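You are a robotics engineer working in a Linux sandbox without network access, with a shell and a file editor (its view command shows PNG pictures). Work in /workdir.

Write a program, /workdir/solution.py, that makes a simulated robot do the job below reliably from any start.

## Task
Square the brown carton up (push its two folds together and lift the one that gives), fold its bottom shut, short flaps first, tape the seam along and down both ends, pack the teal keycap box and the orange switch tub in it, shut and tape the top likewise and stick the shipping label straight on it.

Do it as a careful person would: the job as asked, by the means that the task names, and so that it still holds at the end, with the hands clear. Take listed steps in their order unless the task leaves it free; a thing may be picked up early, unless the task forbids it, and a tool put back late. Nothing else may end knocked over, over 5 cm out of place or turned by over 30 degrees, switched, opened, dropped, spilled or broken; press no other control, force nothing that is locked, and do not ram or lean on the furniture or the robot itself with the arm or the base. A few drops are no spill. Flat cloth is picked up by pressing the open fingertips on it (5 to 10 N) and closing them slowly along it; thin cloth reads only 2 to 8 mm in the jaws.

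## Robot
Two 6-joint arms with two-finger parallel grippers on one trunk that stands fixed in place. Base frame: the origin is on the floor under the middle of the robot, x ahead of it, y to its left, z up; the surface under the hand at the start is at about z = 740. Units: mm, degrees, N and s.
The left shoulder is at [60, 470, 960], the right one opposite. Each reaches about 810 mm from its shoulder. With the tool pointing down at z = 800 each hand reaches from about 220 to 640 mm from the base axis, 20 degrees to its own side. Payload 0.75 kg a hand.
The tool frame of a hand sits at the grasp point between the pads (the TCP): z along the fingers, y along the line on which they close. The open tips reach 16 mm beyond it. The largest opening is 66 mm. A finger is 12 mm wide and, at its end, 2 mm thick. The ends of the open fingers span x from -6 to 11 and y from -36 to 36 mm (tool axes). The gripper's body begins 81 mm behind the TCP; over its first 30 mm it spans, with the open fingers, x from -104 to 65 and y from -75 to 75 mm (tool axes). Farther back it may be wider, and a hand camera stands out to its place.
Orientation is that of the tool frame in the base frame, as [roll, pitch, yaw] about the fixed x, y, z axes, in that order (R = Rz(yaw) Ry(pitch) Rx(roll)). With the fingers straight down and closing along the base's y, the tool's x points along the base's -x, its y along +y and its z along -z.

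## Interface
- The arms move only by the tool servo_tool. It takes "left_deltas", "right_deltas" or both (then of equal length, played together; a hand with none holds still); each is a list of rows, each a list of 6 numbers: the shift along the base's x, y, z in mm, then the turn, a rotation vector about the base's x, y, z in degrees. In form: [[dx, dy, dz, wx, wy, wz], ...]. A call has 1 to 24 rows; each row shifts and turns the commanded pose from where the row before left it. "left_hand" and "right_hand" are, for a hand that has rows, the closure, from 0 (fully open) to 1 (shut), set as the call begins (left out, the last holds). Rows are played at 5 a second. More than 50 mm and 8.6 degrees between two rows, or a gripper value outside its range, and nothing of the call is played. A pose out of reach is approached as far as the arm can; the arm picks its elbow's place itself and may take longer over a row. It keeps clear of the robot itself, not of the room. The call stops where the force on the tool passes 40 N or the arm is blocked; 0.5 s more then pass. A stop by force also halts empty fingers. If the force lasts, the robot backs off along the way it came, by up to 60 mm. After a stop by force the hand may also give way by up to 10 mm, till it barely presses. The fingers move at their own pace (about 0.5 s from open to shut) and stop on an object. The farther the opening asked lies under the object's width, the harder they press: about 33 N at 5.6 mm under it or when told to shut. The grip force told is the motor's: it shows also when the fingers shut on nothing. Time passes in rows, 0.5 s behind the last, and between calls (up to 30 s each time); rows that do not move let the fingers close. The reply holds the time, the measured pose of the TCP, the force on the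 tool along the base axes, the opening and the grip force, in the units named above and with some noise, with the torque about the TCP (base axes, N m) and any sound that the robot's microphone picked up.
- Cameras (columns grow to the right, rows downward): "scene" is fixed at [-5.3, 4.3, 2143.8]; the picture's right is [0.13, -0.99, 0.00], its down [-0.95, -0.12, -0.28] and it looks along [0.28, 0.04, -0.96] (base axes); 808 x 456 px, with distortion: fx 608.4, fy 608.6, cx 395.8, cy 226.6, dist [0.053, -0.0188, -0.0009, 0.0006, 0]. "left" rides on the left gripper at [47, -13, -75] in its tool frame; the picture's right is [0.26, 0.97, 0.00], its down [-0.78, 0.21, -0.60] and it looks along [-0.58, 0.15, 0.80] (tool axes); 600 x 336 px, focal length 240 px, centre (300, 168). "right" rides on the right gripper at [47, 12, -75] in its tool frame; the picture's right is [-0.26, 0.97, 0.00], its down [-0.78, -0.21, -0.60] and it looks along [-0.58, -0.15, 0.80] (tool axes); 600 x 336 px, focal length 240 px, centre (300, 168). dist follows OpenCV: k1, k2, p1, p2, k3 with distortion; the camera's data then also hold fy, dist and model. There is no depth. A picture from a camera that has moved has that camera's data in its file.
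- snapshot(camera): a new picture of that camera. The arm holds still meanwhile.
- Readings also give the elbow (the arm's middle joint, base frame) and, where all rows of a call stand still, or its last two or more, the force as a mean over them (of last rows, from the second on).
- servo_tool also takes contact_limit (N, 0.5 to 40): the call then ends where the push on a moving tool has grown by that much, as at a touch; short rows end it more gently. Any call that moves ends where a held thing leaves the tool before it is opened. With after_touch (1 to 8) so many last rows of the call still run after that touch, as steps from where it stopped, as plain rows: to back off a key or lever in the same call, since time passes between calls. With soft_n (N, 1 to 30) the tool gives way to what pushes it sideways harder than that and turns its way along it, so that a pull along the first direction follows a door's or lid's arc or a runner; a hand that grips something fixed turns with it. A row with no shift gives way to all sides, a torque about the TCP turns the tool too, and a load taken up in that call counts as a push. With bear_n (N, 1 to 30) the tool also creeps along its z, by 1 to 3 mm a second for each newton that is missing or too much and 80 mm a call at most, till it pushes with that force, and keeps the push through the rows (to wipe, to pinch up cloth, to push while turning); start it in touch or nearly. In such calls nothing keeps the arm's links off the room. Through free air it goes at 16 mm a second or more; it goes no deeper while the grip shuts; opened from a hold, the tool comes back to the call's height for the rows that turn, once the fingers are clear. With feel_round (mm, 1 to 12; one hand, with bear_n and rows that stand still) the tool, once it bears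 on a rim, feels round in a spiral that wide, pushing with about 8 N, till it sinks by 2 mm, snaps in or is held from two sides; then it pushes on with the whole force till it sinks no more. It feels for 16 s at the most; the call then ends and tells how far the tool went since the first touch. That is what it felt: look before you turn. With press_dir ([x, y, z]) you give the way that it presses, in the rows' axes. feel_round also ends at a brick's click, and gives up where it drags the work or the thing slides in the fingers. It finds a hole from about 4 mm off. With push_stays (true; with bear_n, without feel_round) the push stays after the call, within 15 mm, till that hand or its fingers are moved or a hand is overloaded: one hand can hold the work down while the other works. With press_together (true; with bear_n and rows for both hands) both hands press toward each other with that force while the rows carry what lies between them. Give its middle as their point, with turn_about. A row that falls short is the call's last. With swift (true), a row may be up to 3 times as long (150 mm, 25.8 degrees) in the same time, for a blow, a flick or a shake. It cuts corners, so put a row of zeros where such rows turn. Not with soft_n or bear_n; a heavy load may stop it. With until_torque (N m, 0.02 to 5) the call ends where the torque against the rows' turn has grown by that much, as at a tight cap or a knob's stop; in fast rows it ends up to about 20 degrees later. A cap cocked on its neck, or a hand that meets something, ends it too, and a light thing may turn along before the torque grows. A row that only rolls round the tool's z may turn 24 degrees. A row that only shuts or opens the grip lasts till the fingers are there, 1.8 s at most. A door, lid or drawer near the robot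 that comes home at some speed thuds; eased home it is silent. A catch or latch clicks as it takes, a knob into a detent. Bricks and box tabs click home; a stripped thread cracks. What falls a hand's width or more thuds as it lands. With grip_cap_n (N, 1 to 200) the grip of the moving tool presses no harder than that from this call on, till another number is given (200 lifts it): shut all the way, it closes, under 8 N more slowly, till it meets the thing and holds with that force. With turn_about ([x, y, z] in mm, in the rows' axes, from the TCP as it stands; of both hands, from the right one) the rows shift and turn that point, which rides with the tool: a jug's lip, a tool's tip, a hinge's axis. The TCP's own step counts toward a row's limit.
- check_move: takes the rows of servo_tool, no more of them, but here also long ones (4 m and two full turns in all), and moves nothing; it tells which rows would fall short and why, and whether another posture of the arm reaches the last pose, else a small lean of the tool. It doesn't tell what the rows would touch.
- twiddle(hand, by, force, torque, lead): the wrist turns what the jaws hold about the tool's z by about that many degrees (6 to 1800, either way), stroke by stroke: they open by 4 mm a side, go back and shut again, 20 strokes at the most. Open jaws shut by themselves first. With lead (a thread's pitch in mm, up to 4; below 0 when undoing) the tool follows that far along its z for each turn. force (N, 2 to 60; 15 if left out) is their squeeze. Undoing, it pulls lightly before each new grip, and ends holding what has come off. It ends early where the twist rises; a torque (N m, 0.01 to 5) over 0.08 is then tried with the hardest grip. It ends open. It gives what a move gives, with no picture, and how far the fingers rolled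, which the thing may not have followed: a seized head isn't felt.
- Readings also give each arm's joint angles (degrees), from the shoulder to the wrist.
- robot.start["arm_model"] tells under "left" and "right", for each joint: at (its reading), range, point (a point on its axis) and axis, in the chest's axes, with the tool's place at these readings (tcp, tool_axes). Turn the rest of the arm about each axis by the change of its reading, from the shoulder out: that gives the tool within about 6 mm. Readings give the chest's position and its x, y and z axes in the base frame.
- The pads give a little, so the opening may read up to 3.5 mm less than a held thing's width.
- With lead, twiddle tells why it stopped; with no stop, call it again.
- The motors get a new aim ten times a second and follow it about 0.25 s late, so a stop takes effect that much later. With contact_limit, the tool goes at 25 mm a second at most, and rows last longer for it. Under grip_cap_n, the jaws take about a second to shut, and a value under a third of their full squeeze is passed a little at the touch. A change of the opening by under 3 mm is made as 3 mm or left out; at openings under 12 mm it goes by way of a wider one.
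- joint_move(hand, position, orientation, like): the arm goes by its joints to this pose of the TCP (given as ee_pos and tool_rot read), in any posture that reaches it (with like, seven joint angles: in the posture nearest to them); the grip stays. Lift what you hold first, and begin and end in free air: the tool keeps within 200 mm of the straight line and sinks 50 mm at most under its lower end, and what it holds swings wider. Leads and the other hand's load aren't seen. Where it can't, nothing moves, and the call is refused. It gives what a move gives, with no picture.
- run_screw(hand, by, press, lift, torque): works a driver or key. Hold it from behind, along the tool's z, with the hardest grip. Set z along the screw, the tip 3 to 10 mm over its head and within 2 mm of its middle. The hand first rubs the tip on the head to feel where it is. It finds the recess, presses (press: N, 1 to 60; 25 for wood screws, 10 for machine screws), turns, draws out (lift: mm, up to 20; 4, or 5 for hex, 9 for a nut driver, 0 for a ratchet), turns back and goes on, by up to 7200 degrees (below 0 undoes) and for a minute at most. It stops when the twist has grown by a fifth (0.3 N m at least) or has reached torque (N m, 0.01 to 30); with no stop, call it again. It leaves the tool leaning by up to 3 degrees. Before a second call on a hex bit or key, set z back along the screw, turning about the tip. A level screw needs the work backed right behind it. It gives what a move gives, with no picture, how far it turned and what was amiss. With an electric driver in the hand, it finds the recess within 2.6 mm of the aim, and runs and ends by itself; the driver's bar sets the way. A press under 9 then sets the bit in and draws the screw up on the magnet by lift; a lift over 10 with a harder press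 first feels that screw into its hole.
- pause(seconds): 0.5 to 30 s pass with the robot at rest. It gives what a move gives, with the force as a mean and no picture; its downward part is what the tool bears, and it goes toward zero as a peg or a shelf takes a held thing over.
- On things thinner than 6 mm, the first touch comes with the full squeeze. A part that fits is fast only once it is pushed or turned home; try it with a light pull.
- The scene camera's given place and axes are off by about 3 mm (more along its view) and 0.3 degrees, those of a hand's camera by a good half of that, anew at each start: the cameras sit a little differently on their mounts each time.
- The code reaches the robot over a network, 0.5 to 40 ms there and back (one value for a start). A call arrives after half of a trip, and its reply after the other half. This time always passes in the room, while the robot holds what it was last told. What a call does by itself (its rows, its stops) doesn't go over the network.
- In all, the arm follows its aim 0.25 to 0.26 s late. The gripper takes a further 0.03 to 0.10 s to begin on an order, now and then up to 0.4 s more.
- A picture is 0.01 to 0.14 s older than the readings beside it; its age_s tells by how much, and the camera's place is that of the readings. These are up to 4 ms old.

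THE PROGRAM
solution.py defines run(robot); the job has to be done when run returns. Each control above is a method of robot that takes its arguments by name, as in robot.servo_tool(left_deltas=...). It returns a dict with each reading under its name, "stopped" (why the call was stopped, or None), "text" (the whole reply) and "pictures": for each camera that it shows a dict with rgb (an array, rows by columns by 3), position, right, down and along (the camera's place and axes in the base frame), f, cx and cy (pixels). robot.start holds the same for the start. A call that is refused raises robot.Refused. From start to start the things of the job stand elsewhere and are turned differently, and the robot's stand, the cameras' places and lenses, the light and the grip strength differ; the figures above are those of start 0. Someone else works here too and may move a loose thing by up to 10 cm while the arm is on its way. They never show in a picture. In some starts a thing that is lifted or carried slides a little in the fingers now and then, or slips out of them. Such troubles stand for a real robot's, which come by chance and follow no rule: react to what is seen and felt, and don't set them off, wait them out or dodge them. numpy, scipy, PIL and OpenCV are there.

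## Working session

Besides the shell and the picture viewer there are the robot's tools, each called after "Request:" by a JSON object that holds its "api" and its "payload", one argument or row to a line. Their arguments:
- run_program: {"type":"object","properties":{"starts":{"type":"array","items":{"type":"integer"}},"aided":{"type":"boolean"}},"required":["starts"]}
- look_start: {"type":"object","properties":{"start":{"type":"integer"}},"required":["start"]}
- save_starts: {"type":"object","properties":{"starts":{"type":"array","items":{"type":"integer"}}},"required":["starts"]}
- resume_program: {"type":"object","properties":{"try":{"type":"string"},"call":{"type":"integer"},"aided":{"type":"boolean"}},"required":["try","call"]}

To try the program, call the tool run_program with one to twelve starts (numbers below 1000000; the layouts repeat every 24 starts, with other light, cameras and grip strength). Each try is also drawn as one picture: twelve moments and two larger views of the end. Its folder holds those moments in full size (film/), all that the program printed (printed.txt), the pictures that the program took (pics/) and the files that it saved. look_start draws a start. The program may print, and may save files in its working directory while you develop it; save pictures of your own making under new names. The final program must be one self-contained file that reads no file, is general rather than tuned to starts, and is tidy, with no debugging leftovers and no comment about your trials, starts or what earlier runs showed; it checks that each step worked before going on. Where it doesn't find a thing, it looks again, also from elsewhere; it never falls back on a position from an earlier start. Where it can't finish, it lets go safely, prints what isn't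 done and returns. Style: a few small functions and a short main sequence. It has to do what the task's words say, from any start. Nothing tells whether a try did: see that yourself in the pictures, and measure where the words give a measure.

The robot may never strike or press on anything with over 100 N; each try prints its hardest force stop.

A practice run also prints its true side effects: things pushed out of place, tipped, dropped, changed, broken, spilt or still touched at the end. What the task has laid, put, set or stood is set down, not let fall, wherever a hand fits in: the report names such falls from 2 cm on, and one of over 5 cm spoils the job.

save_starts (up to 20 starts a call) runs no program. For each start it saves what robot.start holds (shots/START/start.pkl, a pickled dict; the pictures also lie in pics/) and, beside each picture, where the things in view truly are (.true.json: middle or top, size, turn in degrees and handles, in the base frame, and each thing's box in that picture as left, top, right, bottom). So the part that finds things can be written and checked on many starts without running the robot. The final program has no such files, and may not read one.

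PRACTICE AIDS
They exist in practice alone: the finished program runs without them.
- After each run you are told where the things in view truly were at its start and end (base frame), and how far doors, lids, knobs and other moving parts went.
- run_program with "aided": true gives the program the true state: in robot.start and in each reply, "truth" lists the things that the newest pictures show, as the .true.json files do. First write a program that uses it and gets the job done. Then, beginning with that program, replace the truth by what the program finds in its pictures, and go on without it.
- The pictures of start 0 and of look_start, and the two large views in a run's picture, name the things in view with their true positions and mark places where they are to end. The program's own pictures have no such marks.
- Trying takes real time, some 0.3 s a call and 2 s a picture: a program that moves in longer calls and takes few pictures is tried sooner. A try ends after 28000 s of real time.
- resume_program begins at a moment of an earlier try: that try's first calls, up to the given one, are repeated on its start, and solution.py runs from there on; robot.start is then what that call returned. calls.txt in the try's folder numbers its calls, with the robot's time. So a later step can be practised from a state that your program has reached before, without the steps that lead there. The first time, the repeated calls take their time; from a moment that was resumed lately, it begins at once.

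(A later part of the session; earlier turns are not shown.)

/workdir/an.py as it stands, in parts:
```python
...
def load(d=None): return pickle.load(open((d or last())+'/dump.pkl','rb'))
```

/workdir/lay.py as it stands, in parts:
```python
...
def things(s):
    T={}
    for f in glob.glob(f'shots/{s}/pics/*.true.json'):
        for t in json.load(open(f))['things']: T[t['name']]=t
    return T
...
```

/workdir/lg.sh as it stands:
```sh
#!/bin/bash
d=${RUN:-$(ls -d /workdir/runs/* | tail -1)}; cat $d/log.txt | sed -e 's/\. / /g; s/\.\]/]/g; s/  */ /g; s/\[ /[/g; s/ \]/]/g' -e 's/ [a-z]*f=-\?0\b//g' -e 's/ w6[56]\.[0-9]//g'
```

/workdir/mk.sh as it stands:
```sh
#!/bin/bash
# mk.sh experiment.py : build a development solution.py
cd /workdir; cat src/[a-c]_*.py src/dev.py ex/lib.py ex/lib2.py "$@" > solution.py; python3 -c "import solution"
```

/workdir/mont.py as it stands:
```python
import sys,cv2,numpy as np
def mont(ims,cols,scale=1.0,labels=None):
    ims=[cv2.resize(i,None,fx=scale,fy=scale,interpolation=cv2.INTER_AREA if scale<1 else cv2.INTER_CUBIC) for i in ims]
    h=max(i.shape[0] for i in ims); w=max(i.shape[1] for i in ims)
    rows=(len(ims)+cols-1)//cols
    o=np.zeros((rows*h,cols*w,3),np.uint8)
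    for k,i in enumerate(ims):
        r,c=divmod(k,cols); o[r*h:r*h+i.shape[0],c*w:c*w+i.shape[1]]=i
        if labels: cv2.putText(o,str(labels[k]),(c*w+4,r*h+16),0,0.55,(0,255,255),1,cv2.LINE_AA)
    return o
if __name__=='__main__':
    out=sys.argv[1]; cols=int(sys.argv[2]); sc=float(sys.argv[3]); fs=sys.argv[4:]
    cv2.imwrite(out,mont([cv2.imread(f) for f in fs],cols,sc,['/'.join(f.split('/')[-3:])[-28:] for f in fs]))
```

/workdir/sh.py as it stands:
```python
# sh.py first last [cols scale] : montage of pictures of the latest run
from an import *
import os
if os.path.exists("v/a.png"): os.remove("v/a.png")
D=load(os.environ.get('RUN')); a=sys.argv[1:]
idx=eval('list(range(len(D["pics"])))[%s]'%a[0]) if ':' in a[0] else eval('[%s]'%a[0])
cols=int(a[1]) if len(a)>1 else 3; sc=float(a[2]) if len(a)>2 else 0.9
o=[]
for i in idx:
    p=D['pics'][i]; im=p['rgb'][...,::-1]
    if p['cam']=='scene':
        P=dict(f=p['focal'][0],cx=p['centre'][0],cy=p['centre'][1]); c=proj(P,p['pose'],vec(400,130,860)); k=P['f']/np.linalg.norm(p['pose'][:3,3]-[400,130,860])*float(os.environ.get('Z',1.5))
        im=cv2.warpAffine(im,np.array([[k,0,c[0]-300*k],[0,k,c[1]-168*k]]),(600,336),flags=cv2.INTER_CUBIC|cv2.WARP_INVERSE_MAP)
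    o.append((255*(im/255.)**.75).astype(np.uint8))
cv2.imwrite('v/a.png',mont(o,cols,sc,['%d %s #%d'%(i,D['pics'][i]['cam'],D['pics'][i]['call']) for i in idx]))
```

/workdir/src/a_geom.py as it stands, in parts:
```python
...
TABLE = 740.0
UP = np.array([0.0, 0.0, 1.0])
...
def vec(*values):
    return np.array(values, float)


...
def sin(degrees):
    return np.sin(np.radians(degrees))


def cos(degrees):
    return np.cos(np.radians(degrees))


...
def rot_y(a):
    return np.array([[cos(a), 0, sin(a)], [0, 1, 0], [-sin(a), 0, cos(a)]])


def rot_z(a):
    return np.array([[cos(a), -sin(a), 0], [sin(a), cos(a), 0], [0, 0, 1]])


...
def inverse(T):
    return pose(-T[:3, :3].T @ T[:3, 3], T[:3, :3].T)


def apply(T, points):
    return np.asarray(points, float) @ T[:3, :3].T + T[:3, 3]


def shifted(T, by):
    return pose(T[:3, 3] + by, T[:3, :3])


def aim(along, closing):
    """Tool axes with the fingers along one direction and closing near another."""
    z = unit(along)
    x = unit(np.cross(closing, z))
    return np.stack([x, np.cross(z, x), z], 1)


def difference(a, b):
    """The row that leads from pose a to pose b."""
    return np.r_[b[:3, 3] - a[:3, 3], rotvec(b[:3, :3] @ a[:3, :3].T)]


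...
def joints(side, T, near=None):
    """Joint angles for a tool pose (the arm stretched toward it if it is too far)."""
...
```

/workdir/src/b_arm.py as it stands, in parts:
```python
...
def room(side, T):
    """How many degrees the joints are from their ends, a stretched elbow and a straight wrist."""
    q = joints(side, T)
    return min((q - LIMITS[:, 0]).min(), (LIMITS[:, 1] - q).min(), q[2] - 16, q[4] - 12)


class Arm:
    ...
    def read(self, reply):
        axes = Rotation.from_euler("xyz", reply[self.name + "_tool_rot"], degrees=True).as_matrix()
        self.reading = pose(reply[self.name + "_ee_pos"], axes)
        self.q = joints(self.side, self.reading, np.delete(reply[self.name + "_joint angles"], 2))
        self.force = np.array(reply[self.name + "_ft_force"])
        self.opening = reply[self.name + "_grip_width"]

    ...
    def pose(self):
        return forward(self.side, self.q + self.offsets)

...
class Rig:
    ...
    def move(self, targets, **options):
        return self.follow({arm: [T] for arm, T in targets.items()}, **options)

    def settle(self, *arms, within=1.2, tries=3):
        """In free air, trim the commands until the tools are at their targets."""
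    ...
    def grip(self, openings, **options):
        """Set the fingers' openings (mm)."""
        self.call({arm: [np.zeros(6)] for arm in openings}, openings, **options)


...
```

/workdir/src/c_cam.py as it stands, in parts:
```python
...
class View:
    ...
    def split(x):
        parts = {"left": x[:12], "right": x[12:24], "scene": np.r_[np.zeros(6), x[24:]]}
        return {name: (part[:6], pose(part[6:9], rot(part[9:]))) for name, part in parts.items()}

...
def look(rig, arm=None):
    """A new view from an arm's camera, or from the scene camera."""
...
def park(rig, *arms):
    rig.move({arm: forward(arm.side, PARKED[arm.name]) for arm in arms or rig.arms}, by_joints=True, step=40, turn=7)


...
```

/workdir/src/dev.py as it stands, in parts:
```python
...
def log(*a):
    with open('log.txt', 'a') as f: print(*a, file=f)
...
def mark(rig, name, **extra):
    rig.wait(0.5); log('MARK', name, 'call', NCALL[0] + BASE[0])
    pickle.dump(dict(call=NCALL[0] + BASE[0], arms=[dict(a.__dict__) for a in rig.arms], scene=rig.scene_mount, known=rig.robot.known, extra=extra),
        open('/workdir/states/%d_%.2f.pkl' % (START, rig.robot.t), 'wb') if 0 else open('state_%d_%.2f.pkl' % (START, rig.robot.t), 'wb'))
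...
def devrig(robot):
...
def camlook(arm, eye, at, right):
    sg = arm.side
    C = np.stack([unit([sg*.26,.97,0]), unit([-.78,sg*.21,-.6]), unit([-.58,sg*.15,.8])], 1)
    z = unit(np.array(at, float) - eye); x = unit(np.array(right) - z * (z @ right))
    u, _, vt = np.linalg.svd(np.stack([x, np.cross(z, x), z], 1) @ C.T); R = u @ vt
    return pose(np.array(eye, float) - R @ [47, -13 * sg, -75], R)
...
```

```bash
cd /workdir && ls runs/004_start0 runs/004_start0/pics runs/007_start9 runs/007_start9/pics runs/015_start9 runs/015_start9/film | head -120; du -sh runs
```

```text
runs/004_start0:
calls.txt
film
film.png
pics
printed.txt
solution.py

runs/004_start0/pics:
000_left.json
000_left.png
000_right.json
000_right.png
000_scene.json
000_scene.png
005_left.json
005_left.png
006_right.json
006_right.png
009_left.json
009_left.png
010_right.json
010_right.png
012_left.json
012_left.png
013_right.json
013_right.png
015_left.json
015_left.png
016_scene.json
016_scene.png
018_left.json
018_left.png
020_left.json
020_left.png
023_left.json
023_left.png

runs/007_start9:
cal.pkl
calls.txt
dump.pkl
film
film.png
log.txt
pics
printed.txt
solution.py

runs/007_start9/pics:
000_left.json
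000_left.png
000_right.json
000_right.png
000_scene.json
000_scene.png
002_scene.json
002_scene.png
005_left.json
005_left.png
009_left.json
009_left.png
013_left.json
013_left.png
016_left.json
016_left.png
020_left.json
020_left.png
023_left.json
023_left.png
027_left.json
027_left.png
030_left.json
030_left.png
034_left.json
034_left.png
039_right.json
039_right.png
042_right.json
042_right.png
046_right.json
046_right.png
049_right.json
049_right.png
053_right.json
053_right.png
056_right.json
056_right.png
060_right.json
060_right.png
063_right.json
063_right.png
067_right.json
067_right.png
071_scene.json
071_scene.png
078_left.json
078_left.png
079_right.json
079_right.png
083_right.json
083_right.png
084_scene.json
084_scene.png
087_scene.json
087_scene.png
088_right.json
088_right.png
092_scene.json
092_scene.png
093_right.json
093_right.png
098_scene.json
098_scene.png
099_right.json
099_right.png
104_scene.json
104_scene.png

runs/015_start9:
341M	runs
```

```bash
cd /workdir && python3 -c "
import cv2,glob
from mont import mont
fs=sorted(glob.glob('runs/004_start0/pics/0[0-9][0-9]_[lr]*.png'))[2:]
cv2.imwrite('v/a.png',mont([cv2.imread(f) for f in fs],3,1,[f.split('/')[-1] for f in fs]))
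"; ls runs/015_start9 runs/022_start9
```

```text
runs/015_start9:
calls.txt
dump.pkl
film
film.png
log.txt
pics
printed.txt
solution.py
state_9_80.60.pkl

runs/022_start9:
calls.txt
dump.pkl
film
film.png
log.txt
pics
printed.txt
solution.py
```

View /workdir/v/a.png

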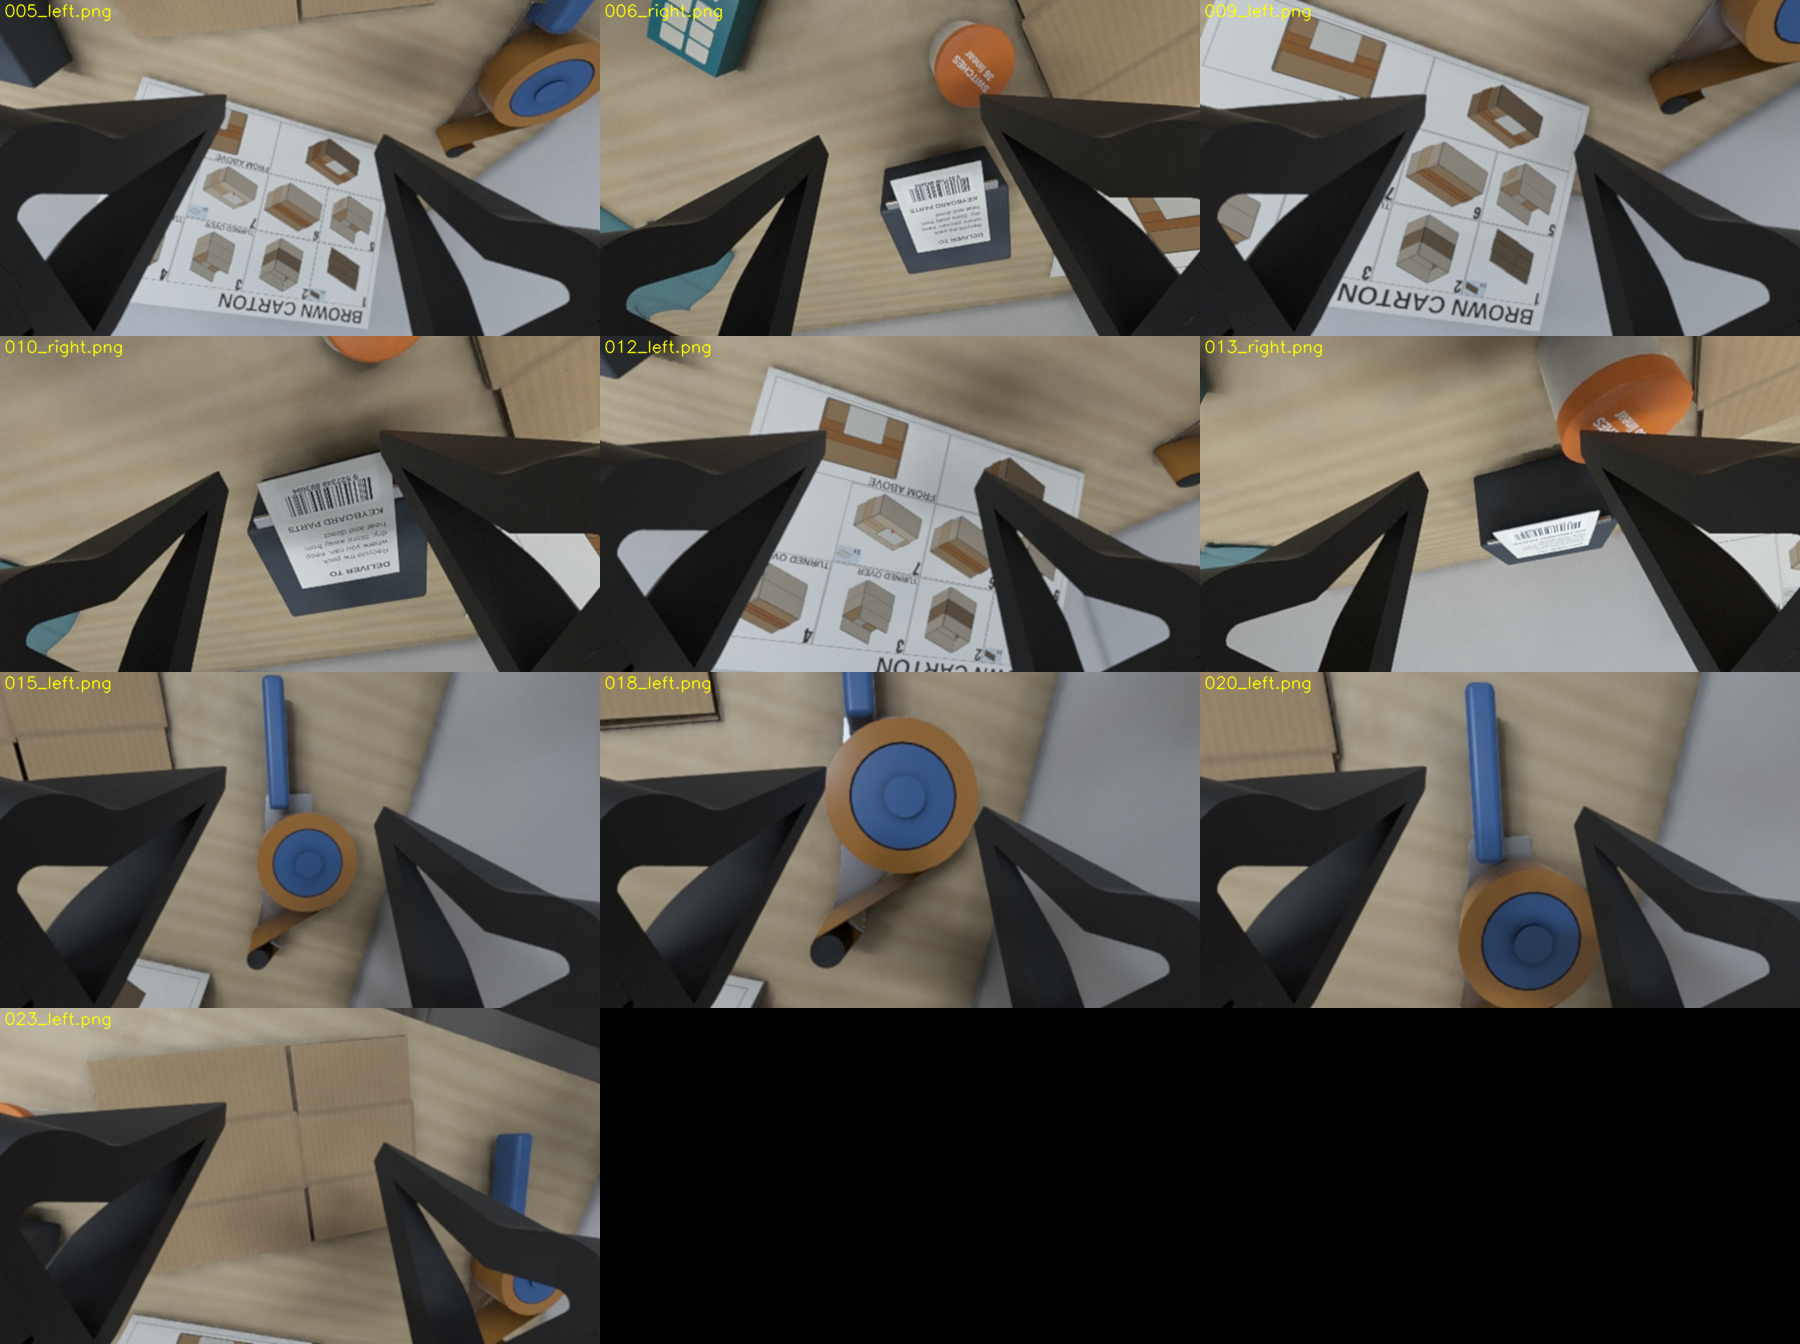

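```bash
cd /workdir && ls ex && tail -32 runs/021_start9/solution.py && RUN=runs/021_start9 ./lg.sh | cut -c1-190 | sed -n 1,40p
```

```text
e1.py
e2.py
e3.py
e4.py
e5.py
fric.py
gunlook.py
lib.py
lib2.py
sq1.py
    rig.move({R:(lift(124,90,0,.4),force(F,-2,0,-12))})
    rig.move({L:stop(35,70,48)})
def lock(rig,F):
    L,R=rig.arms
    def arc(ph,rad=55,z=45):
        a=15+ph/5
        return hand(F,(-105+rad*sin(ph)-6*cos(ph),-45-rad*cos(ph)-6*sin(ph),z),(cos(a)*sin(60),sin(a)*sin(60),-cos(60)),(-1,0,0))
    rig.move({L:shifted(arc(0),force(F,-30,0,40))},by_joints=True); rig.move({L:shifted(arc(0),force(F,-12,0,0))})
    rig.follow({L:[(arc(p),3*force(F,cos(p),sin(p),0)*min(1,p/30)) for p in range(0,76,15)]},step=10)
    look(rig)
    rig.follow({L:[arc(45),arc(15),shifted(arc(0),force(F,-30,0,40))]},step=15)
    rig.move({R:shifted(R.pose,force(F,10,0,20))},step=8); rig.move({R:shifted(R.pose,force(F,40,0,50))})
def main(robot):
    rig=devrig(robot); L,R=rig.arms
    drag(rig,robot,vec(410,110,TABLE),-90); F=frame_of(robot)
    stop=lambda gap,z,tilt=25: hand(F,(-109-gap,0,z),(sin(tilt),0,-cos(tilt)),(-1,0,0))
    lift=lambda rad,th,z=0,lean=0.0: hand(F,(105+rad*cos(th),0,rad*sin(th)+z),(-sin(20),lean,-cos(20)),(-1,0,0),(2.5,-33,16))
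    rig.move({L:stop(16,90),R:lift(168,0,90)},by_joints=True,grips={L:0,R:66})
    tz=lambda a,tip: round(apply(a.pose,tip)[2]-TABLE,1)
    for zl,zr in [(1,1),(1,9),(3,1),(3,4),(3,7),(3,9),(3,11),(5,4),(5,9),(1,5),(1,12)]:
        F=frame_of(robot)
        rig.move({L:stop(10,12),R:lift(162,0,18)})
        rig.move({L:stop(8,zl),R:lift(160,0,zr)},step=6); rig.settle(L,R,within=1.5,tries=2)
        rig.follow({L:[stop(0,zl),(stop(0,zl),force(F,20,0,0))],R:[lift(148,0,zr),(lift(148,0,zr),force(F,-20,0,0))]},step=5)
        a=(tz(L,(2.5,0,16)),tz(R,(2.5,-33,16)))
        rig.follow({L:[(stop(0,zl),force(F,20,0,0))],R:[(lift(148,7,zr),force(F,-20,0,0))]},step=4)
        b=(tz(L,(2.5,0,16)),tz(R,(2.5,-33,16)),robot.known['brown carton left wall']['now'],robot.known['brown carton']['tilt'])
        rig.move({L:stop(0,zl),R:lift(148,3,zr)}); rig.move({L:stop(15,12),R:lift(170,0,18)},step=8)
        rest=robot.known['brown carton left wall']['now']
        if rest>2.3:
            rig.move({R:lift(170,0,40)}); rig.move({R:lift(90,0,40)}); rig.move({R:(lift(90,0,10),-6*UP)},step=10); rig.move({R:lift(90,0,40)});  rig.move({R:lift(170,0,40)})
        log('RES',zl,zr,*a,'|',*b,'rest',rest,robot.known['brown carton left wall']['now'])
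#1 t64 n21 l p[438 121 828] e[0 1 0 0 0 0] F[-6 7 1] | C[424 193 742] y-82 t0 bw=178 lw=2 
#2 t65 n3 l p[439 120 774] e[1 1 -2 0 0 0] F[0 0 2] | C[424 193 742] y-82 t0 bw=178 lw=2 
#3 t66 n1 l p[437 118 776] e[0 -1 0 -1 0 0] F[7 -6 -3] | C[424 193 742] y-82 t0 bw=178 lw=2 
#4 t66 n1 l p[437 119 778] e[0 0 2 0 0 0] F[1 0 -3] | C[424 193 742] y-82 t0 bw=178 lw=2 
#5 t67 n1 l p[440 118 778] e[2 -2 2 -1 -1 0] F[-1 2 1] | C[424 193 742] y-82 t0 bw=178 lw=2 
#6 t68 n3 l p[441 118 770] e[3 -2 8 0 -1 0] F[-4 3 9] | C[424 193 742] y-82 t0 bw=178 lw=2 
#7 t70 n6 l p[419 38 769] e[7 3 7 0 -1 1] F[-7 12 6] | C[409 115 742] y-87 t0 bw=178 lw=2 
#8 t71 n4 l p[411 34 848] e[-1 -1 0 0 -1 0] F[-1 1 -3] | C[409 115 742] y-87 t0 bw=178 lw=2 
#10 t78 n1 l p[407 248 843] e[1 2 -2 0 0 0] F[6 -4 -2] w0.0 | r p[426 -133 858] e[1 0 2 0 0 0] F[-8 -5 1] | C[409 115 742] y-87 t0 lw=2 bw=178 
#11 t79 n4 l p[406 243 767] e[0 3 1 1 0 1] F[0 0 3] w0.0 | r p[428 -128 787] e[3 -1 2 0 0 0] F[1 -1 2] | C[409 115 742] y-87 t0 bw=178 lw=2 
#12 t80 n3 l p[405 241 756] e[-1 3 1 0 0 0] F[-8 6 11] w0.0 | r p[427 -127 769] e[2 -2 1 0 0 0] F[-6 -4 2] | C[409 115 742] y-87 t0 bw=178 lw=2 
#13 t81 n1 l p[405 241 756] e[-1 3 1 0 0 0] F[-12 11 14] w0.0 | r p[426 -124 768] e[2 1 1 0 -1 0] F[1 0 2] | C[409 115 742] y-87 t0 bw=178 lw=2 
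#14 t82 n1 l p[405 241 756] e[-1 3 1 0 0 0] F[-18 16 22] w0.0 | r p[423 -124 768] e[-2 1 0 0 1 0] F[-1 -1 2] | C[409 115 742] y-87 t0 bw=178 lw=2 
#15 t83 n9 l p[408 239 759] e[1 9 3 0 0 0] F[2 -2 1] w0.0 | r p[424 -113 768] e[-1 0 1 0 0 0] F[3 5 -1] | STOP stopped in row 4 (left hand): the force on the tool passed its limit at 40 N (t
#16 t85 n6 l p[412 229 759] e[6 -1 3 0 -1 0] F[-7 24 7] w0.0 | r p[425 -108 798] e[1 4 12 1 -1 0] F[1 -20 -4] | C[412 119 742] y-87 t0 lw=10 bw=169 
#17 t86 n6 l p[412 228 759] e[6 -2 4 0 -1 1] F[-5 5 2] w0.0 | r p[430 -112 788] e[6 1 12 1 -1 0] F[-2 -6 3] | C[415 118 742] y-86 t0 lw=6 bw=173 
#18 t88 n3 l p[410 240 771] e[5 -5 4 0 -1 0] F[5 -3 -6] w0.0 | r p[428 -130 798] e[3 5 13 1 -1 0] F[6 6 -4] | C[413 118 742] y-86 t0 lw=2 bw=178 
RES 1 1 4.4 1.9 | 4.3 31.0 10.8 0 rest 2.0 2.0
#19 t88 n1 l p[410 240 771] e[3 -3 4 0 -1 0] F[-2 1 -2] w0.0 | r p[438 -121 798] e[5 2 14 1 -1 -1] F[-6 -5 1] | C[413 118 742] y-86 t0 lw=2 bw=178 
#20 t89 n2 l p[412 237 760] e[5 -4 4 0 -1 1] F[-4 3 3] w0.0 | r p[439 -117 790] e[6 4 14 1 -1 -1] F[-3 -3 2] | C[413 118 742] y-86 t0 lw=2 bw=178 
#21 t90 n1 l p[409 239 757] e[1 -2 2 0 0 -1] F[3 -2 2] w0.0 | r p[432 -122 775] e[-1 -1 0 0 0 0] F[1 1 2] | C[413 118 742] y-86 t0 bw=178 lw=2 
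#22 t91 n1 l p[409 240 757] e[1 -2 2 -1 0 0] F[5 -3 6] w0.0 | C[413 118 742] y-86 t0 bw=178 lw=2 
#23 t93 n9 l p[410 238 756] e[2 4 1 1 0 0] F[-7 26 13] w0.0 | r p[422 -101 776] e[-10 8 0 0 0 2] F[-3 -21 6] | C[412 129 742] y-88 t0 lw=2 bw=178 
#24 t95 n5 l p[410 237 757] e[2 4 1 1 -1 -1] F[-8 26 12] w0.0 | r p[421 -101 791] e[-11 7 -2 -1 1 2] F[2 -16 -5] | C[412 128 742] y-88 t0 lw=7 bw=172 
#25 t96 n6 l p[410 236 757] e[2 2 1 0 0 0] F[-8 6 10] w0.0 | r p[430 -104 785] e[-3 5 2 0 0 1] F[1 1 2] | C[415 126 742] y-86 t0 lw=2 bw=178 
#26 t98 n3 l p[406 249 765] e[-1 1 -2 0 0 0] F[6 -3 -5] w0.0 | r p[431 -131 784] e[-3 0 0 0 0 0] F[7 5 -4] | C[412 140 746] y-86 t2 lw=2 bw=178 
RES 1 9 1.7 9.3 | 2.0 24.9 7.9 0 rest 2.0 2.0
#27 t99 n2 l p[406 265 764] e[-2 1 -2 0 0 0] F[6 -4 -5] w0.0 | r p[431 -102 785] e[-3 1 1 0 0 1] F[-8 -6 2] | C[412 156 746] y-86 t2 lw=2 bw=178 
#28 t100 n3 l p[405 265 757] e[-2 4 -1 0 0 0] F[-7 5 10] w0.0 | r p[433 -101 769] e[0 0 1 0 0 0] F[-4 -4 3] | C[412 156 742] y-86 t1 lw=2 bw=178 
#29 t101 n1 l p[407 264 757] e[-1 3 0 0 1 0] F[-12 9 12] w0.4 | r p[431 -101 768] e[-2 0 0 0 0 0] F[-6 -4 3] | C[413 154 743] y-86 t1 lw=2 bw=178 
#30 t102 n1 l p[409 259 757] e[2 -3 0 0 0 0] F[2 2 -2] w0.0 | r p[433 -100 768] e[0 1 0 0 0 0] F[-3 -2 2] | C[415 150 742] y-86 t0 lw=2 bw=178 
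#31 t104 n9 l p[412 247 760] e[4 -6 2 0 -1 0] F[-2 23 6] w0.0 | r p[430 -90 766] e[-2 -1 -1 -1 0 1] F[-5 -28 7] | C[417 139 744] y-86 t1 bw=178 lw=2 
#32 t106 n5 l p[413 247 760] e[4 -7 2 0 -2 0] F[-5 20 2] w0.0 | r p[428 -90 778] e[-4 -2 -7 -1 0 1] F[3 -18 -6] | C[417 138 744] y-87 t1 bw=174 lw=5 fbf=1 
#33 t108 n6 l p[413 248 760] e[4 -5 2 0 -1 0] F[-3 4 2] w0.0 | r p[433 -90 775] e[1 -1 0 0 0 0] F[1 -1 0] | C[419 139 744] y-86 t1 bw=174 lw=5 fbf=1 
#34 t109 n3 l p[409 264 765] e[1 -5 -2 0 -1 0] F[6 -4 -6] w0.0 | r p[433 -111 782] e[-1 0 -2 0 0 0] F[8 6 -4] | C[415 155 746] y-86 t2 lw=2 bw=178 
RES 3 1 5.0 0.3 | 5.2 12.7 5.6 1 rest 2.0 2.0
#35 t109 n1 l p[411 272 765] e[2 -5 -1 0 -1 0] F[6 -3 -5] w0.0 | r p[433 -88 784] e[-2 1 0 0 0 0] F[-6 -6 2] | C[418 164 746] y-86 t2 lw=2 bw=178 
#36 t110 n3 l p[410 273 757] e[0 -2 0 0 0 0] F[-7 3 7] w0.2 | r p[436 -87 770] e[0 0 0 0 0 0] F[-6 -4 3] | C[416 164 742] y-86 t0 lw=2 bw=178 
#37 t111 n1 l p[410 273 757] e[0 -2 0 0 0 0] F[-5 1 6] w0.0 | C[416 164 742] y-86 t0 lw=2 bw=178 
#38 t112 n1 l p[410 275 758] e[0 -1 0 0 0 0] F[-1 0 -3] w0.0 | C[415 165 742] y-86 t0 lw=2 bw=178 
```

```bash
cd /workdir && cat > t_blk.py <<'E'
from an import *
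for d in sorted(glob.glob('runs/0[12]*')):
    try: T=load(d)['trace']
    except Exception: continue
    for i,(p,t) in enumerate(zip(T,T[1:])):
        s=t['rep']['stopped'] or ''
        for a in t['rows']:
            lag0=difference(p['read'][a],p['cmd'][a]); lag1=difference(t['read'][a],t['cmd'][a]); mv=difference(p['read'][a],t['read'][a])
            if 'block' in s and a in s or (np.linalg.norm(lag0[:3])>35 and np.linalg.norm(mv[:3])<6): print(d[5:8],i+2,a[0],len(t['rows'][a]),'lag0',lag0.round(),'cmd',t['rows'][a].sum(0).round(),'mv',mv[:3].round(1),s[:45])
E
python3 t_blk.py; grep -n "blocked" runs/022_start9/calls.txt | cut -c1-400
```

```text
010 114 l 1 lag0 [-12.  17.  60.  15.  -0.  -9.] cmd [ 2.  0.  2.  0. -0.  0.] mv [1.3 0.1 2.1] 
010 64 l 24 lag0 [ -2. -42.  59.  27. -20. -20.] cmd [ -97. -105.    6.   79.  -61.  -61.] mv [ 0.7 -1.4  2.4] 
010 66 l 24 lag0 [ -85. -114.   32.   81.  -67.  -68.] cmd [ -44.   46. -131.  -82.   62.   60.] mv [-0.2  2.6 -3. ] 
010 66 r 24 lag0 [ -3. -61.  24. -11.  -7.  -6.] cmd [-1.  2. 20.  4.  1. -6.] mv [ 0.4 -0.3  0.6] 
010 79 l 5 lag0 [-136.  -73.  -95.    9.   -3.    6.] cmd [50. 31. -2. 14. -7. -5.] mv [31.7 12.2  9.4] stopped in row 5 (left hand): the arm was blo
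013 13 r 2 lag0 [-18.  36.  16.   3.  -1.   2.] cmd [ 3.  3. 20.  1. -1.  0.] mv [ 4.3 -1.6  0.1] 
013 14 r 2 lag0 [-20.  40.  37.   4.  -2.   2.] cmd [ 0.  0.  7.  0. -0.  0.] mv [ 0.5 -0.6  2. ] 
014 10 l 1 lag0 [ -8. -43.  10.  -2.  -1.  -5.] cmd [-3.  3. -1. -1.  0. -0.] mv [ 0.9 -1.8  0.3] 
014 10 r 1 lag0 [-51.  59.  22.   4.  -1.   6.] cmd [ 3.  4. 28.  2. -1.  0.] mv [-1.7 -1.9  0.8] 
014 11 l 1 lag0 [-12. -39.   9.  -2.  -0.  -4.] cmd [-1.  5. -2. -0.  1.  1.] mv [-1.6 -1.5 -0.2] 
020 15 r 8 lag0 [-49.  58.  12.   4.  -0.   5.] cmd [-4. 54.  6. -0. -4. -0.] mv [10.4  2.8  0.9] stopped in row 4 (right hand): the arm was bl
020 16 r 5 lag0 [-63. 109.  17.   4.  -3.   6.] cmd [-66. 104.  -2.   2.  -2.   6.] mv [22.  15.3  6.2] stopped in row 5 (right hand): the arm was bl
021 17 l 6 lag0 [-15. -44.   8.  -2.  -1.  -4.] cmd [17. 36. -6.  1.  1.  4.] mv [ 0.  -0.9  0.4] 
021 24 l 5 lag0 [-15. -42.   4.  -2.  -1.  -4.] cmd [ 0.  0.  0.  0.  0. -0.] mv [ 0.2 -0.7  0.3] 
021 25 l 6 lag0 [-15. -41.   4.  -2.  -0.  -3.] cmd [16. 35. -5.  1.  1.  4.] mv [-0.3 -1.2  0.2] 
021 32 l 5 lag0 [-12. -39.   8.  -2.  -1.  -4.] cmd [-0.  0. -0.  0.  0. -0.] mv [ 0.2 -0.6  0.2] 
021 33 l 6 lag0 [-12. -38.   8.  -2.  -1.  -4.] cmd [15. 35. -6.  1.  1.  4.] mv [-0.3  1.6 -0.2] 
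021 40 l 5 lag0 [-11. -38.   7.  -2.  -1.  -4.] cmd [ 0.  0.  0. -0.  0.  0.] mv [ 0.5 -0.5 -0.1] 
021 41 l 6 lag0 [-12. -37.   7.  -2.  -0.  -4.] cmd [14. 35. -6.  1.  1.  4.] mv [0.6 1.3 0.1] 
021 48 l 5 lag0 [-13. -37.   4.  -1.  -0.  -4.] cmd [ 0.  0.  0. -0. -0.  0.] mv [-1.3 -0.4 -0.5] 
021 49 l 6 lag0 [-12. -37.   5.  -2.  -0.  -4.] cmd [13. 35. -4.  1.  0.  4.] mv [-0.5  1.2  0.6] 
021 55 l 5 lag0 [-12. -42.   4.  -2.  -1.  -5.] cmd [-0. -0.  0.  0.  0. -0.] mv [ 0.3 -0.6  0.3] 
021 56 l 6 lag0 [-12. -41.   4.  -2.  -0.  -4.] cmd [12. 35. -4.  1.  0.  4.] mv [-0.9 -2.3  0.2] 
021 71 l 5 lag0 [ -7. -37.   8.  -2.  -1.  -4.] cmd [-0.  0.  0. -0.  0. -0.] mv [ 0.2 -0.4  0. ] 
021 72 l 6 lag0 [ -7. -37.   8.  -2.  -1.  -4.] cmd [11. 35. -4.  1.  0.  4.] mv [0.1 1.  0.8] 
021 79 l 5 lag0 [-10. -35.   3.  -1.   0.  -4.] cmd [-0. -0.  0. -0.  0.  0.] mv [-0.5 -1.4  0.2] 
021 80 l 6 lag0 [ -9. -34.   3.  -1.   0.  -4.] cmd [11. 35. -2.  1. -0.  4.] mv [-0.6  0.1  0.6] 
021 87 l 7 lag0 [ -5. -51.  -4.  -1.  -1.  -5.] cmd [ -5. -51.  -4.  -1.  -1.  -5.] mv [ 0.1 -0.1  0. ] stopped in row 7 (left hand): the force on th
021 88 l 1 lag0 [ -5. -51.  -4.  -1.  -1.  -5.] cmd [  4. -15.  -6.  -0.  -1.  -1.] mv [ 0.6 -0.4 -0.3] 
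021 95 l 5 lag0 [-13. -39.  -7.  -1.   1.  -5.] cmd [ 0. -0.  0. -0.  0.  0.] mv [ 0.1 -0.3  0. ] 
021 96 l 6 lag0 [-13. -39.  -7.  -1.   1.  -5.] cmd [ 9. 35. -2.  1. -0.  4.] mv [-0.5  0.8  0. ] 
022 15 r 6 lag0 [-48.  62.  17.   4.  -0.   6.] cmd [ 2.  4. 37.  1. -1.  0.] mv [ 0.1  0.  -0.1] stopped in row 2 (right hand): the arm was bl
```

```bash
cd /workdir && python3 -c "
from lay import *
for s in range(24):
    t=things(s).get('blue tape gun'); print(s,t and (t['centre'][:2],t['yaw']),end='; ')
print(things(9)['blue tape gun'])
"; cat ex/gunlook.py; grep -c . runs/011_start9/calls.txt; sed -n 36,38p runs/011_start9/calls.txt | cut -c1-200
```

```text
0 ([443.0, 502.0], 17.0); 1 None; 2 ([480.0, 489.0], 10.0); 3 ([448.0, 527.0], 15.0); 4 ([504.0, 537.0], 11.0); 5 ([438.0, 599.0], 14.0); 6 ([419.0, 613.0], 11.0); 7 ([430.0, 489.0], 10.0); 8 None; 9 None; 10 ([467.0, 554.0], 2.0); 11 ([443.0, 512.0], 11.0); 12 ([514.0, 509.0], -2.0); 13 ([426.0, 514.0], 10.0); 14 ([461.0, 559.0], 19.0); 15 ([430.0, 489.0], 10.0); 16 ([481.0, 506.0], 9.0); 17 ([526.0, 642.0], 1.0); 18 ([529.0, 584.0], 17.0); 19 ([480.0, 489.0], 10.0); 20 ([480.0, 489.0], 10.0); 21 ([428.0, 496.0], 15.0); 22 ([490.0, 500.0], 0.0); 23 ([481.0, 548.0], 8.0); def main(robot):
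    rig=devrig(robot,13); L,R=rig.arms
    log(os.getcwd(), os.path.exists('/workdir/ba13.pkl'))
    G=pose([426,514,769],rot_z(10))
    g=lambda *p: apply(G,p); d=lambda *p: G[:3,:3]@p
    rig.move({L:pose([400,500,950],aim(-UP,[0,1,0]))},by_joints=True)
    for eye,at,right in [((120,-20,150),(120,-20,0),(0,1,0)),((141,-50,135),(141,-50,0),(0,1,0)),((150,-20,135),(141,-20,0),(0,1,0)),((20,0,200),(20,0,0),(0,1,0)),((-80,-10,170),(-80,-10,0),(0,1,0)),
        ((210,-30,130),(130,-30,0),(0,1,0)),((130,70,130),(130,-20,0),(1,0,0)),((160,90,90),(130,-20,0),(1,-.4,0)),((100,-130,120),(100,-30,0),(-1,0,0)),((20,-170,100),(20,-30,0),(-1,0,0)),((-80,-170,100),(-80,-30,0),(-1,0,0))]:
        T=camlook(L,g(*eye),g(*at),d(*right))
        q=joints(1,T); log(q,T[:3,3])
        if q[2]<15 or T[2,3]<815: log('skip'); continue
        rig.move({L:shifted(L.target,[0,0,60])}); rig.move({L:shifted(T,[0,0,60])},by_joints=True)
        rig.move({L:T}); rig.settle([L]); snap(rig,'left')
37
36 57.9 s snapshot
37 58.9 s pauseTraceback (most recent call last):
  File "<string>", line 5, in <module>
    print(things(9)['blue tape gun'])
          ~~~~~~~~~^^^^^^^^^^^^^^^^^
KeyError: 'blue tape gun'
```

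```bash
cd /workdir && cat > ex/lib3.py <<'E'
ROLLER=vec(142,-51,30)
def gun_frame(robot):
    t=robot.known['blue tape gun']; return pose((*t['centre'][:2],TABLE),rot_z(t['yaw']))
def gun_at(centre,d,a):
    x=-cos(a)*UP-sin(a)*d; z=np.cross(UP,d); R=np.stack([x,np.cross(z,x),z],1)
    return pose(np.array(centre,float)-R@ROLLER,R)
def gun_grip(flip,x=-35,z=26,tilt=0): return pose((x,-17,z),rot_y(tilt)@aim(-UP,(0,flip,0)))
E
cat > t_k.py <<'E'
from an import *
exec(open('src/b_arm.py').read()); exec(open('ex/lib3.py').read())
for flip in (1,-1):
    H=gun_grip(flip)
    for g in ((430,489,10),(526,642,1),(461,559,19),(514,509,-2)): print(flip,g,joints(1,pose((*g[:2],TABLE),rot_z(g[2]))@H).round())
    for az in (0,45,90):
      d=rot_z(az)[:,0]
      for top in (831,906):
        for s,a in ((-117,0),(-117,45),(0,45),(117,45),(117,80)):
            T=gun_at(vec(400,110,top+12)+s*d,d,a)@H; print(flip,az,top,s,a,joints(1,T).round(),round(room(1,T)))
E
python3 t_k.py | sed 's/\. / /g; s/  */ /g'
```

```text
1 (430, 489, 10) [ 1 23 123 -0 34 11.]
1 (526, 642, 1) [-20 38 93 -0 49 -19.]
1 (461, 559, 19) [ -9 27 114 -0 39 10.]
1 (514, 509, -2) [ -3 32 104 -0 44 -5.]
1 0 831 -117 0 [ 41 2 141 125 67 30.] 37
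1 0 831 -117 45 [ 27 21 117 111 73 83.] 49
1 0 831 0 45 [ 20 36 89 102 73 98.] 34
1 0 831 117 45 [ 16 60 43 94 74 122.] 10
1 0 831 117 80 [ 15 83 11 91 75 165.] -13
1 0 906 -117 0 [ 41 -11 135 116 57 47.] 43
1 0 906 -117 45 [ 27 12 114 106 68 96.] 56
1 0 906 0 45 [ 20 29 86 99 72 109.] 41
1 0 906 117 45 [ 16 56 36 91 74 133.] 14
1 0 906 117 80 [ 15 77 11 90 75 172.] -7
1 45 831 -117 0 [ 74 15 121 -142 52 -25.] 33
1 45 831 -117 45 [ 51 14 131 -173 55 41.] 2
1 45 831 0 45 [ 29 15 129 160 56 57.] 15
1 45 831 117 45 [ 11 21 117 138 57 71.] 37
1 45 831 117 80 [ 3 39 107 132 65 105.] 31
1 45 906 -117 0 [ 74 5 117 -134 42 -38.] 30
1 45 906 -117 45 [ 51 2 128 -171 40 38.] 4
1 45 906 0 45 [ 29 4 125 155 42 64.] 20
1 45 906 117 45 [ 11 12 114 131 48 83.] 36
1 45 906 117 80 [ 3 28 107 128 59 113.] 42
1 90 831 -117 0 [ 74 44 67 -96 75 -67.] 26
1 90 831 -117 45 [ 69 27 108 -105 75 1.] 43
1 90 831 0 45 [ 61 13 132 -115 74 14.] 46
1 90 831 117 45 [ 45 1 152 -132 71 25.] 26
1 90 831 117 80 [ 27 25 159 -153 93 82.] 19
1 90 906 -117 0 [ 74 39 62 -93 75 -78.] 31
1 90 906 -117 45 [ 69 18 104 -102 72 -11.] 52
1 90 906 0 45 [ 61 1 129 -110 68 -1.] 49
1 90 906 117 45 [ 45 -16 147 -124 58 6.] 31
1 90 906 117 80 [ 27 -1 160 -151 71 70.] 18
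-1 (430, 489, 10) [ 1 23 123 -0 34 -169.]
-1 (526, 642, 1) [-20 38 93 -0 49 161.]
-1 (461, 559, 19) [ -9 27 114 -0 39 -170.]
-1 (514, 509, -2) [ -3 32 104 -0 44 175.]
-1 0 831 -117 0 [ 41 2 141 125 67 -150.] 25
-1 0 831 -117 45 [ 27 21 117 111 73 -97.] 49
-1 0 831 0 45 [ 20 36 89 102 73 -82.] 34
-1 0 831 117 45 [ 16 60 43 94 74 -58.] 10
-1 0 831 117 80 [ 15 83 11 91 75 -15.] -13
-1 0 906 -117 0 [ 41 -11 135 116 57 -133.] 42
-1 0 906 -117 45 [ 27 12 114 106 68 -84.] 56
-1 0 906 0 45 [ 20 29 86 99 72 -71.] 41
-1 0 906 117 45 [ 16 56 36 91 74 -47.] 14
-1 0 906 117 80 [15 77 11 90 75 -8.] -7
-1 45 831 -117 0 [ 74 15 121 -142 52 155.] 20
-1 45 831 -117 45 [ 51 14 131 -173 55 -139.] 2
-1 45 831 0 45 [ 29 15 129 160 56 -123.] 15
-1 45 831 117 45 [ 11 21 117 138 57 -109.] 37
-1 45 831 117 80 [ 3 39 107 132 65 -75.] 31
-1 45 906 -117 0 [ 74 5 117 -134 42 142.] 30
-1 45 906 -117 45 [ 51 2 128 -171 40 -142.] 4
-1 45 906 0 45 [ 29 4 125 155 42 -116.] 20
-1 45 906 117 45 [ 11 12 114 131 48 -97.] 36
-1 45 906 117 80 [ 3 28 107 128 59 -67.] 42
-1 90 831 -117 0 [ 74 44 67 -96 75 113.] 26
-1 90 831 -117 45 [ 69 27 108 -105 75 -179.] -4
-1 90 831 0 45 [ 61 13 132 -115 74 -166.] 9
-1 90 831 117 45 [ 45 1 152 -132 71 -155.] 20
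-1 90 831 117 80 [ 27 25 159 -153 93 -98.] 19
-1 90 906 -117 0 [ 74 39 62 -93 75 102.] 31
-1 90 906 -117 45 [ 69 18 104 -102 72 169.] 6
-1 90 906 0 45 [ 61 1 129 -110 68 179.] -4
-1 90 906 117 45 [ 45 -16 147 -124 58 -174.] 1
-1 90 906 117 80 [ 27 -1 160 -151 71 -110.] 18
```

```bash
cd /workdir && sed -i 's#ex/lib2.py "#ex/lib2.py ex/lib3.py "#' mk.sh && cat > ex/g1.py <<'E'
def gunstate(rig):
    t=rig.robot.known['blue tape gun']; log('GUN',{k:v for k,v in t.items() if k not in('name','box','size')}, [n for n in rig.robot.known if 'tape' in n])
def main(robot):
    rig=devrig(robot); L,R=rig.arms
    park(rig); look(rig); gunstate(rig)
    G=gun_frame(robot); H=gun_grip(1); T=G@H
    rig.move({L:shifted(T,100*UP)},by_joints=True,grips={L:50}); rig.move({L:shifted(T,40*UP)}); rig.settle(L); look(rig,L)
    rig.move({L:T},step=10); rig.grip({L:0}); f0=L.force
    L.load,L.load_at=3.0,apply(inverse(H),(20,0,28))
    rig.move({L:shifted(T,60*UP)},step=10); look(rig,L); look(rig); gunstate(rig)
    rig.move({L:pose((420,400,1020),T[:3,:3])})
    d=vec(0,1,0)
    rig.move({L:gun_at((450,100,900),d,45)@H},by_joints=True); look(rig,L); look(rig); gunstate(rig)
    log('model centre',apply(L.pose@inverse(H),(0,0,29)))
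    mark(rig,'gun up')
    rig.move({R:camlook(R,vec(560,-70,900),vec(450,140,770),vec(1,1,0)*-1)},by_joints=True); look(rig,R)
    rig.move({L:gun_at((450,100,775),d,45)@H}); look(rig,R)
    rig.move({L:(gun_at((450,100,764),d,45)@H,-4*UP)},step=5); look(rig,R); gunstate(rig)
    rig.move({L:(gun_at((450,220,764),d,45)@H,-4*UP)},step=8); look(rig,R); gunstate(rig)
    rig.move({L:gun_at((450,240,800),d,45)@H},step=8); look(rig,R); look(rig); gunstate(rig)
E
./mk.sh ex/g1.py
```

```text
(no output)
```

Request:
{"api": "resume_program", "payload": {
  "try": "011_start9",
  "call": 37,
  "aided": true
}}

```text
start 9: the program ran to its end; ended at 81 s after 19 calls; force stops 0; side effects: parcel gun is still touched; parcel gun does not stay where it was left; picture: runs/023_start9/film.png
truly, at the start (base frame, mm): teal keycap box middle [364.0, -174.0, 756.0], turned 49.0 degrees; brown carton inside top [472.0, 248.0, 818.0], turned -95.0 degrees; orange switch tub middle [513.0, -202.0, 771.0], turned -179.0 degrees; shipping label middle [604.0, -105.0, 815.0], turned -90.0 degrees; brown carton right bottom flap middle [417.0, 72.0, 744.0], turned to -0.0 degrees (shut 90.0, open 0.0); brown carton back bottom flap middle [415.0, 103.0, 751.0], turned to 0.0 degrees (shut 90.0, open 0.0); brown carton front bottom flap middle [428.0, 252.0, 742.0], turned to 0.0 degrees (shut 90.0, open 0.0); brown carton left bottom flap middle [434.0, 282.0, 748.0], turned to 0.0 degrees (shut 90.0, open 0.0); brown carton back wall middle [499.0, 96.0, 751.0], turned to 178.0 degrees (shut 90.0, open 0.0); label feeder middle [637.0, -105.0, 777.0], turned -90.0 degrees; brown carton left wall middle [514.0, 275.0, 748.0], turned to 2.0 degrees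 (shut 90.0, open 0.0); brown carton back top flap middle [583.0, 89.0, 751.0], turned to 0.0 degrees (shut 90.0, open 0.0); brown carton front top flap middle [595.0, 238.0, 742.0], turned to 0.0 degrees (shut 90.0, open 0.0); brown carton left top flap middle [593.0, 269.0, 748.0], turned to 0.0 degrees (shut 90.0, open 0.0)
truly, at the end (base frame, mm): teal keycap box middle [447.0, -341.0, 756.0], turned 0.0 degrees; brown carton inside top [385.0, 188.0, 818.0], turned -82.0 degrees; orange switch tub middle [500.0, -419.0, 771.0], turned -179.0 degrees; shipping label middle [604.0, -105.0, 815.0], turned -90.0 degrees; blue tape gun middle [463.0, 165.0, 1026.0], turned -60.0 degrees; brown carton left wall middle [420.0, 223.0, 748.0], turned to 2.0 degrees (shut 90.0, open 0.0); sticker roll middle [416.0, -500.0, 752.0], turned 90.0 degrees; brown carton left top flap middle [499.0, 234.0, 748.0], turned to 0.0 degrees (shut 90.0, open 0.0); brown carton front top flap middle [507.0, 204.0, 742.0], turned to 0.0 degrees (shut 90.0, open 0.0); brown carton left bottom flap middle [341.0, 212.0, 748.0], turned to 0.0 degrees (shut 90.0, open 0.0); brown carton front bottom flap middle [341.0, 182.0, 742.0], turned to 0.1 degrees (shut 90.0, open 0.0); brown carton back wall middle [444.0, 44.0, 751.0], turned to 178.0 degrees (shut 90.0, open 0.0); brown carton back top flap middle [527.0, 56.0, 751.0], turned to 0.0 degrees (shut 90.0, open 0.0); brown carton back bottom flap middle [361.0, 33.0, 751.0], turned to 0.0 degrees (shut 90.0, open 0.0)
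truly, parts that move: brown carton right bottom flap turns from 90 (shut) to 0 (open) degrees: -0 at the start, -0 to -0 on the way, -0 at the end; brown carton back bottom flap turns from 90 (shut) to 0 (open) degrees: 0 at the start, 0 to 0 on the way, 0 at the end; brown carton front bottom flap turns from 90 (shut) to 0 (open) degrees: 0 at the start, 0 to 0.1 on the way, 0.1 at the end; brown carton left bottom flap turns from 90 (shut) to 0 (open) degrees: 0 at the start, 0 to 0 on the way, 0 at the end; brown carton back wall turns from 90 (shut) to 0 (open) degrees: 178 at the start, 178 to 178 on the way, 178 at the end; brown carton left wall turns from 90 (shut) to 0 (open) degrees: 2 at the start, 2 to 2 on the way, 2 at the end; brown carton back top flap turns from 90 (shut) to 0 (open) degrees: 0 at the start, 0 to 0 on the way, 0 at the end; brown carton front top flap turns from 90 (shut) to 0 (open) degrees: 0 at the start, 0 to 0 on the way, 0 at the end
```

```bash
cd /workdir && ./lg.sh | sed 's/C\[.*//' | cut -c1-230; python3 sh.py : 4 .8
```

```text
#1 t60 n1 l p[310 449 1040] e[0 1 -3 1 0 0] F[5 -1 2] | r p[276 -569 1004] e[-1 2 -2 0 0 0] F[3 -1 0] | 
#2 snap 0 scene 
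GUN {'centre': [480.0, 489.0, 769.0], 'yaw': 10.0, 'tilt': 0, 'foot_top_z': [740.0, 798.0], 'handles': [[391.0, 456.0, 769.0]]} ['blue tape gun']
#3 t62 n10 l p[448 467 867] e[0 1 1 0 0 0] F[-7 0 0] w50.0 | 
#4 t63 n3 l p[451 468 806] e[2 2 0 1 0 0] F[1 0 2] w50.0 | 
#5 t64 n1 l p[447 465 805] e[-2 -2 -1 -1 0 0] F[8 0 -4] w50.0 | 
#6 t65 n1 l p[448 467 806] e[-1 1 0 1 0 0] F[0 0 -4] w50.0 | 
#7 t66 n1 l p[449 465 806] e[0 -1 0 0 0 0] F[-7 0 1] w50.0 | 
#8 snap 1 left I[385 188 818] y-82 lw=2 bw=178 
#9 t67 n4 l p[448 466 766] e[-1 0 0 0 0 0] F[-1 0 3] w50.0 | I[385 188 818] y-82 lw=2 bw=178 
#10 t68 n1 l p[449 466 766] e[1 0 0 0 0 0] F[-1 0 6] w21.9 | I[385 188 818] y-82 lw=2 bw=178 
#11 t70 n6 l p[447 466 824] e[-1 -1 -2 0 0 0] F[-1 -1 -10] w21.9 | I[385 188 818] y-82 lw=2 bw=178 
#12 snap 2 left I[385 188 818] y-82 lw=2 bw=178 
#13 snap 3 scene I[385 188 818] y-82 lw=2 bw=178 
GUN {'centre': [484.0, 492.0, 823.0], 'yaw': 9.0, 'tilt': 5, 'foot_top_z': [779.0, 867.0], 'handles': [[395.0, 460.0, 832.0]]} ['blue tape gun']
#14 t72 n9 l p[420 397 1017] e[0 -3 -3 -1 0 0] F[-1 1 -8] w21.9 | I[385 188 818] y-82 lw=2 bw=178 
#16 t80 n10 l p[452 202 1045] e[-2 1 -4 0 1 0] F[0 -2 -1] w21.9 | I[385 188 818] y-82 lw=2 bw=178 
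#17 snap 4 left I[385 188 818] y-82 lw=2 bw=178 
#18 snap 5 scene I[385 188 818] y-82 lw=2 bw=178 
GUN {'centre': [463.0, 165.0, 1026.0], 'yaw': -60.0, 'tilt': 105, 'foot_top_z': [874.0, 1179.0], 'handles': [[428.0, 238.0, 1076.0]]} ['blue tape gun']
model centre [449.3 164.9 1032]
#19 t81 n0 I[385 188 818] y-82 lw=2 bw=178 
MARK gun up call 56
FAILED the right arm does not reach [526 -2 852]
```

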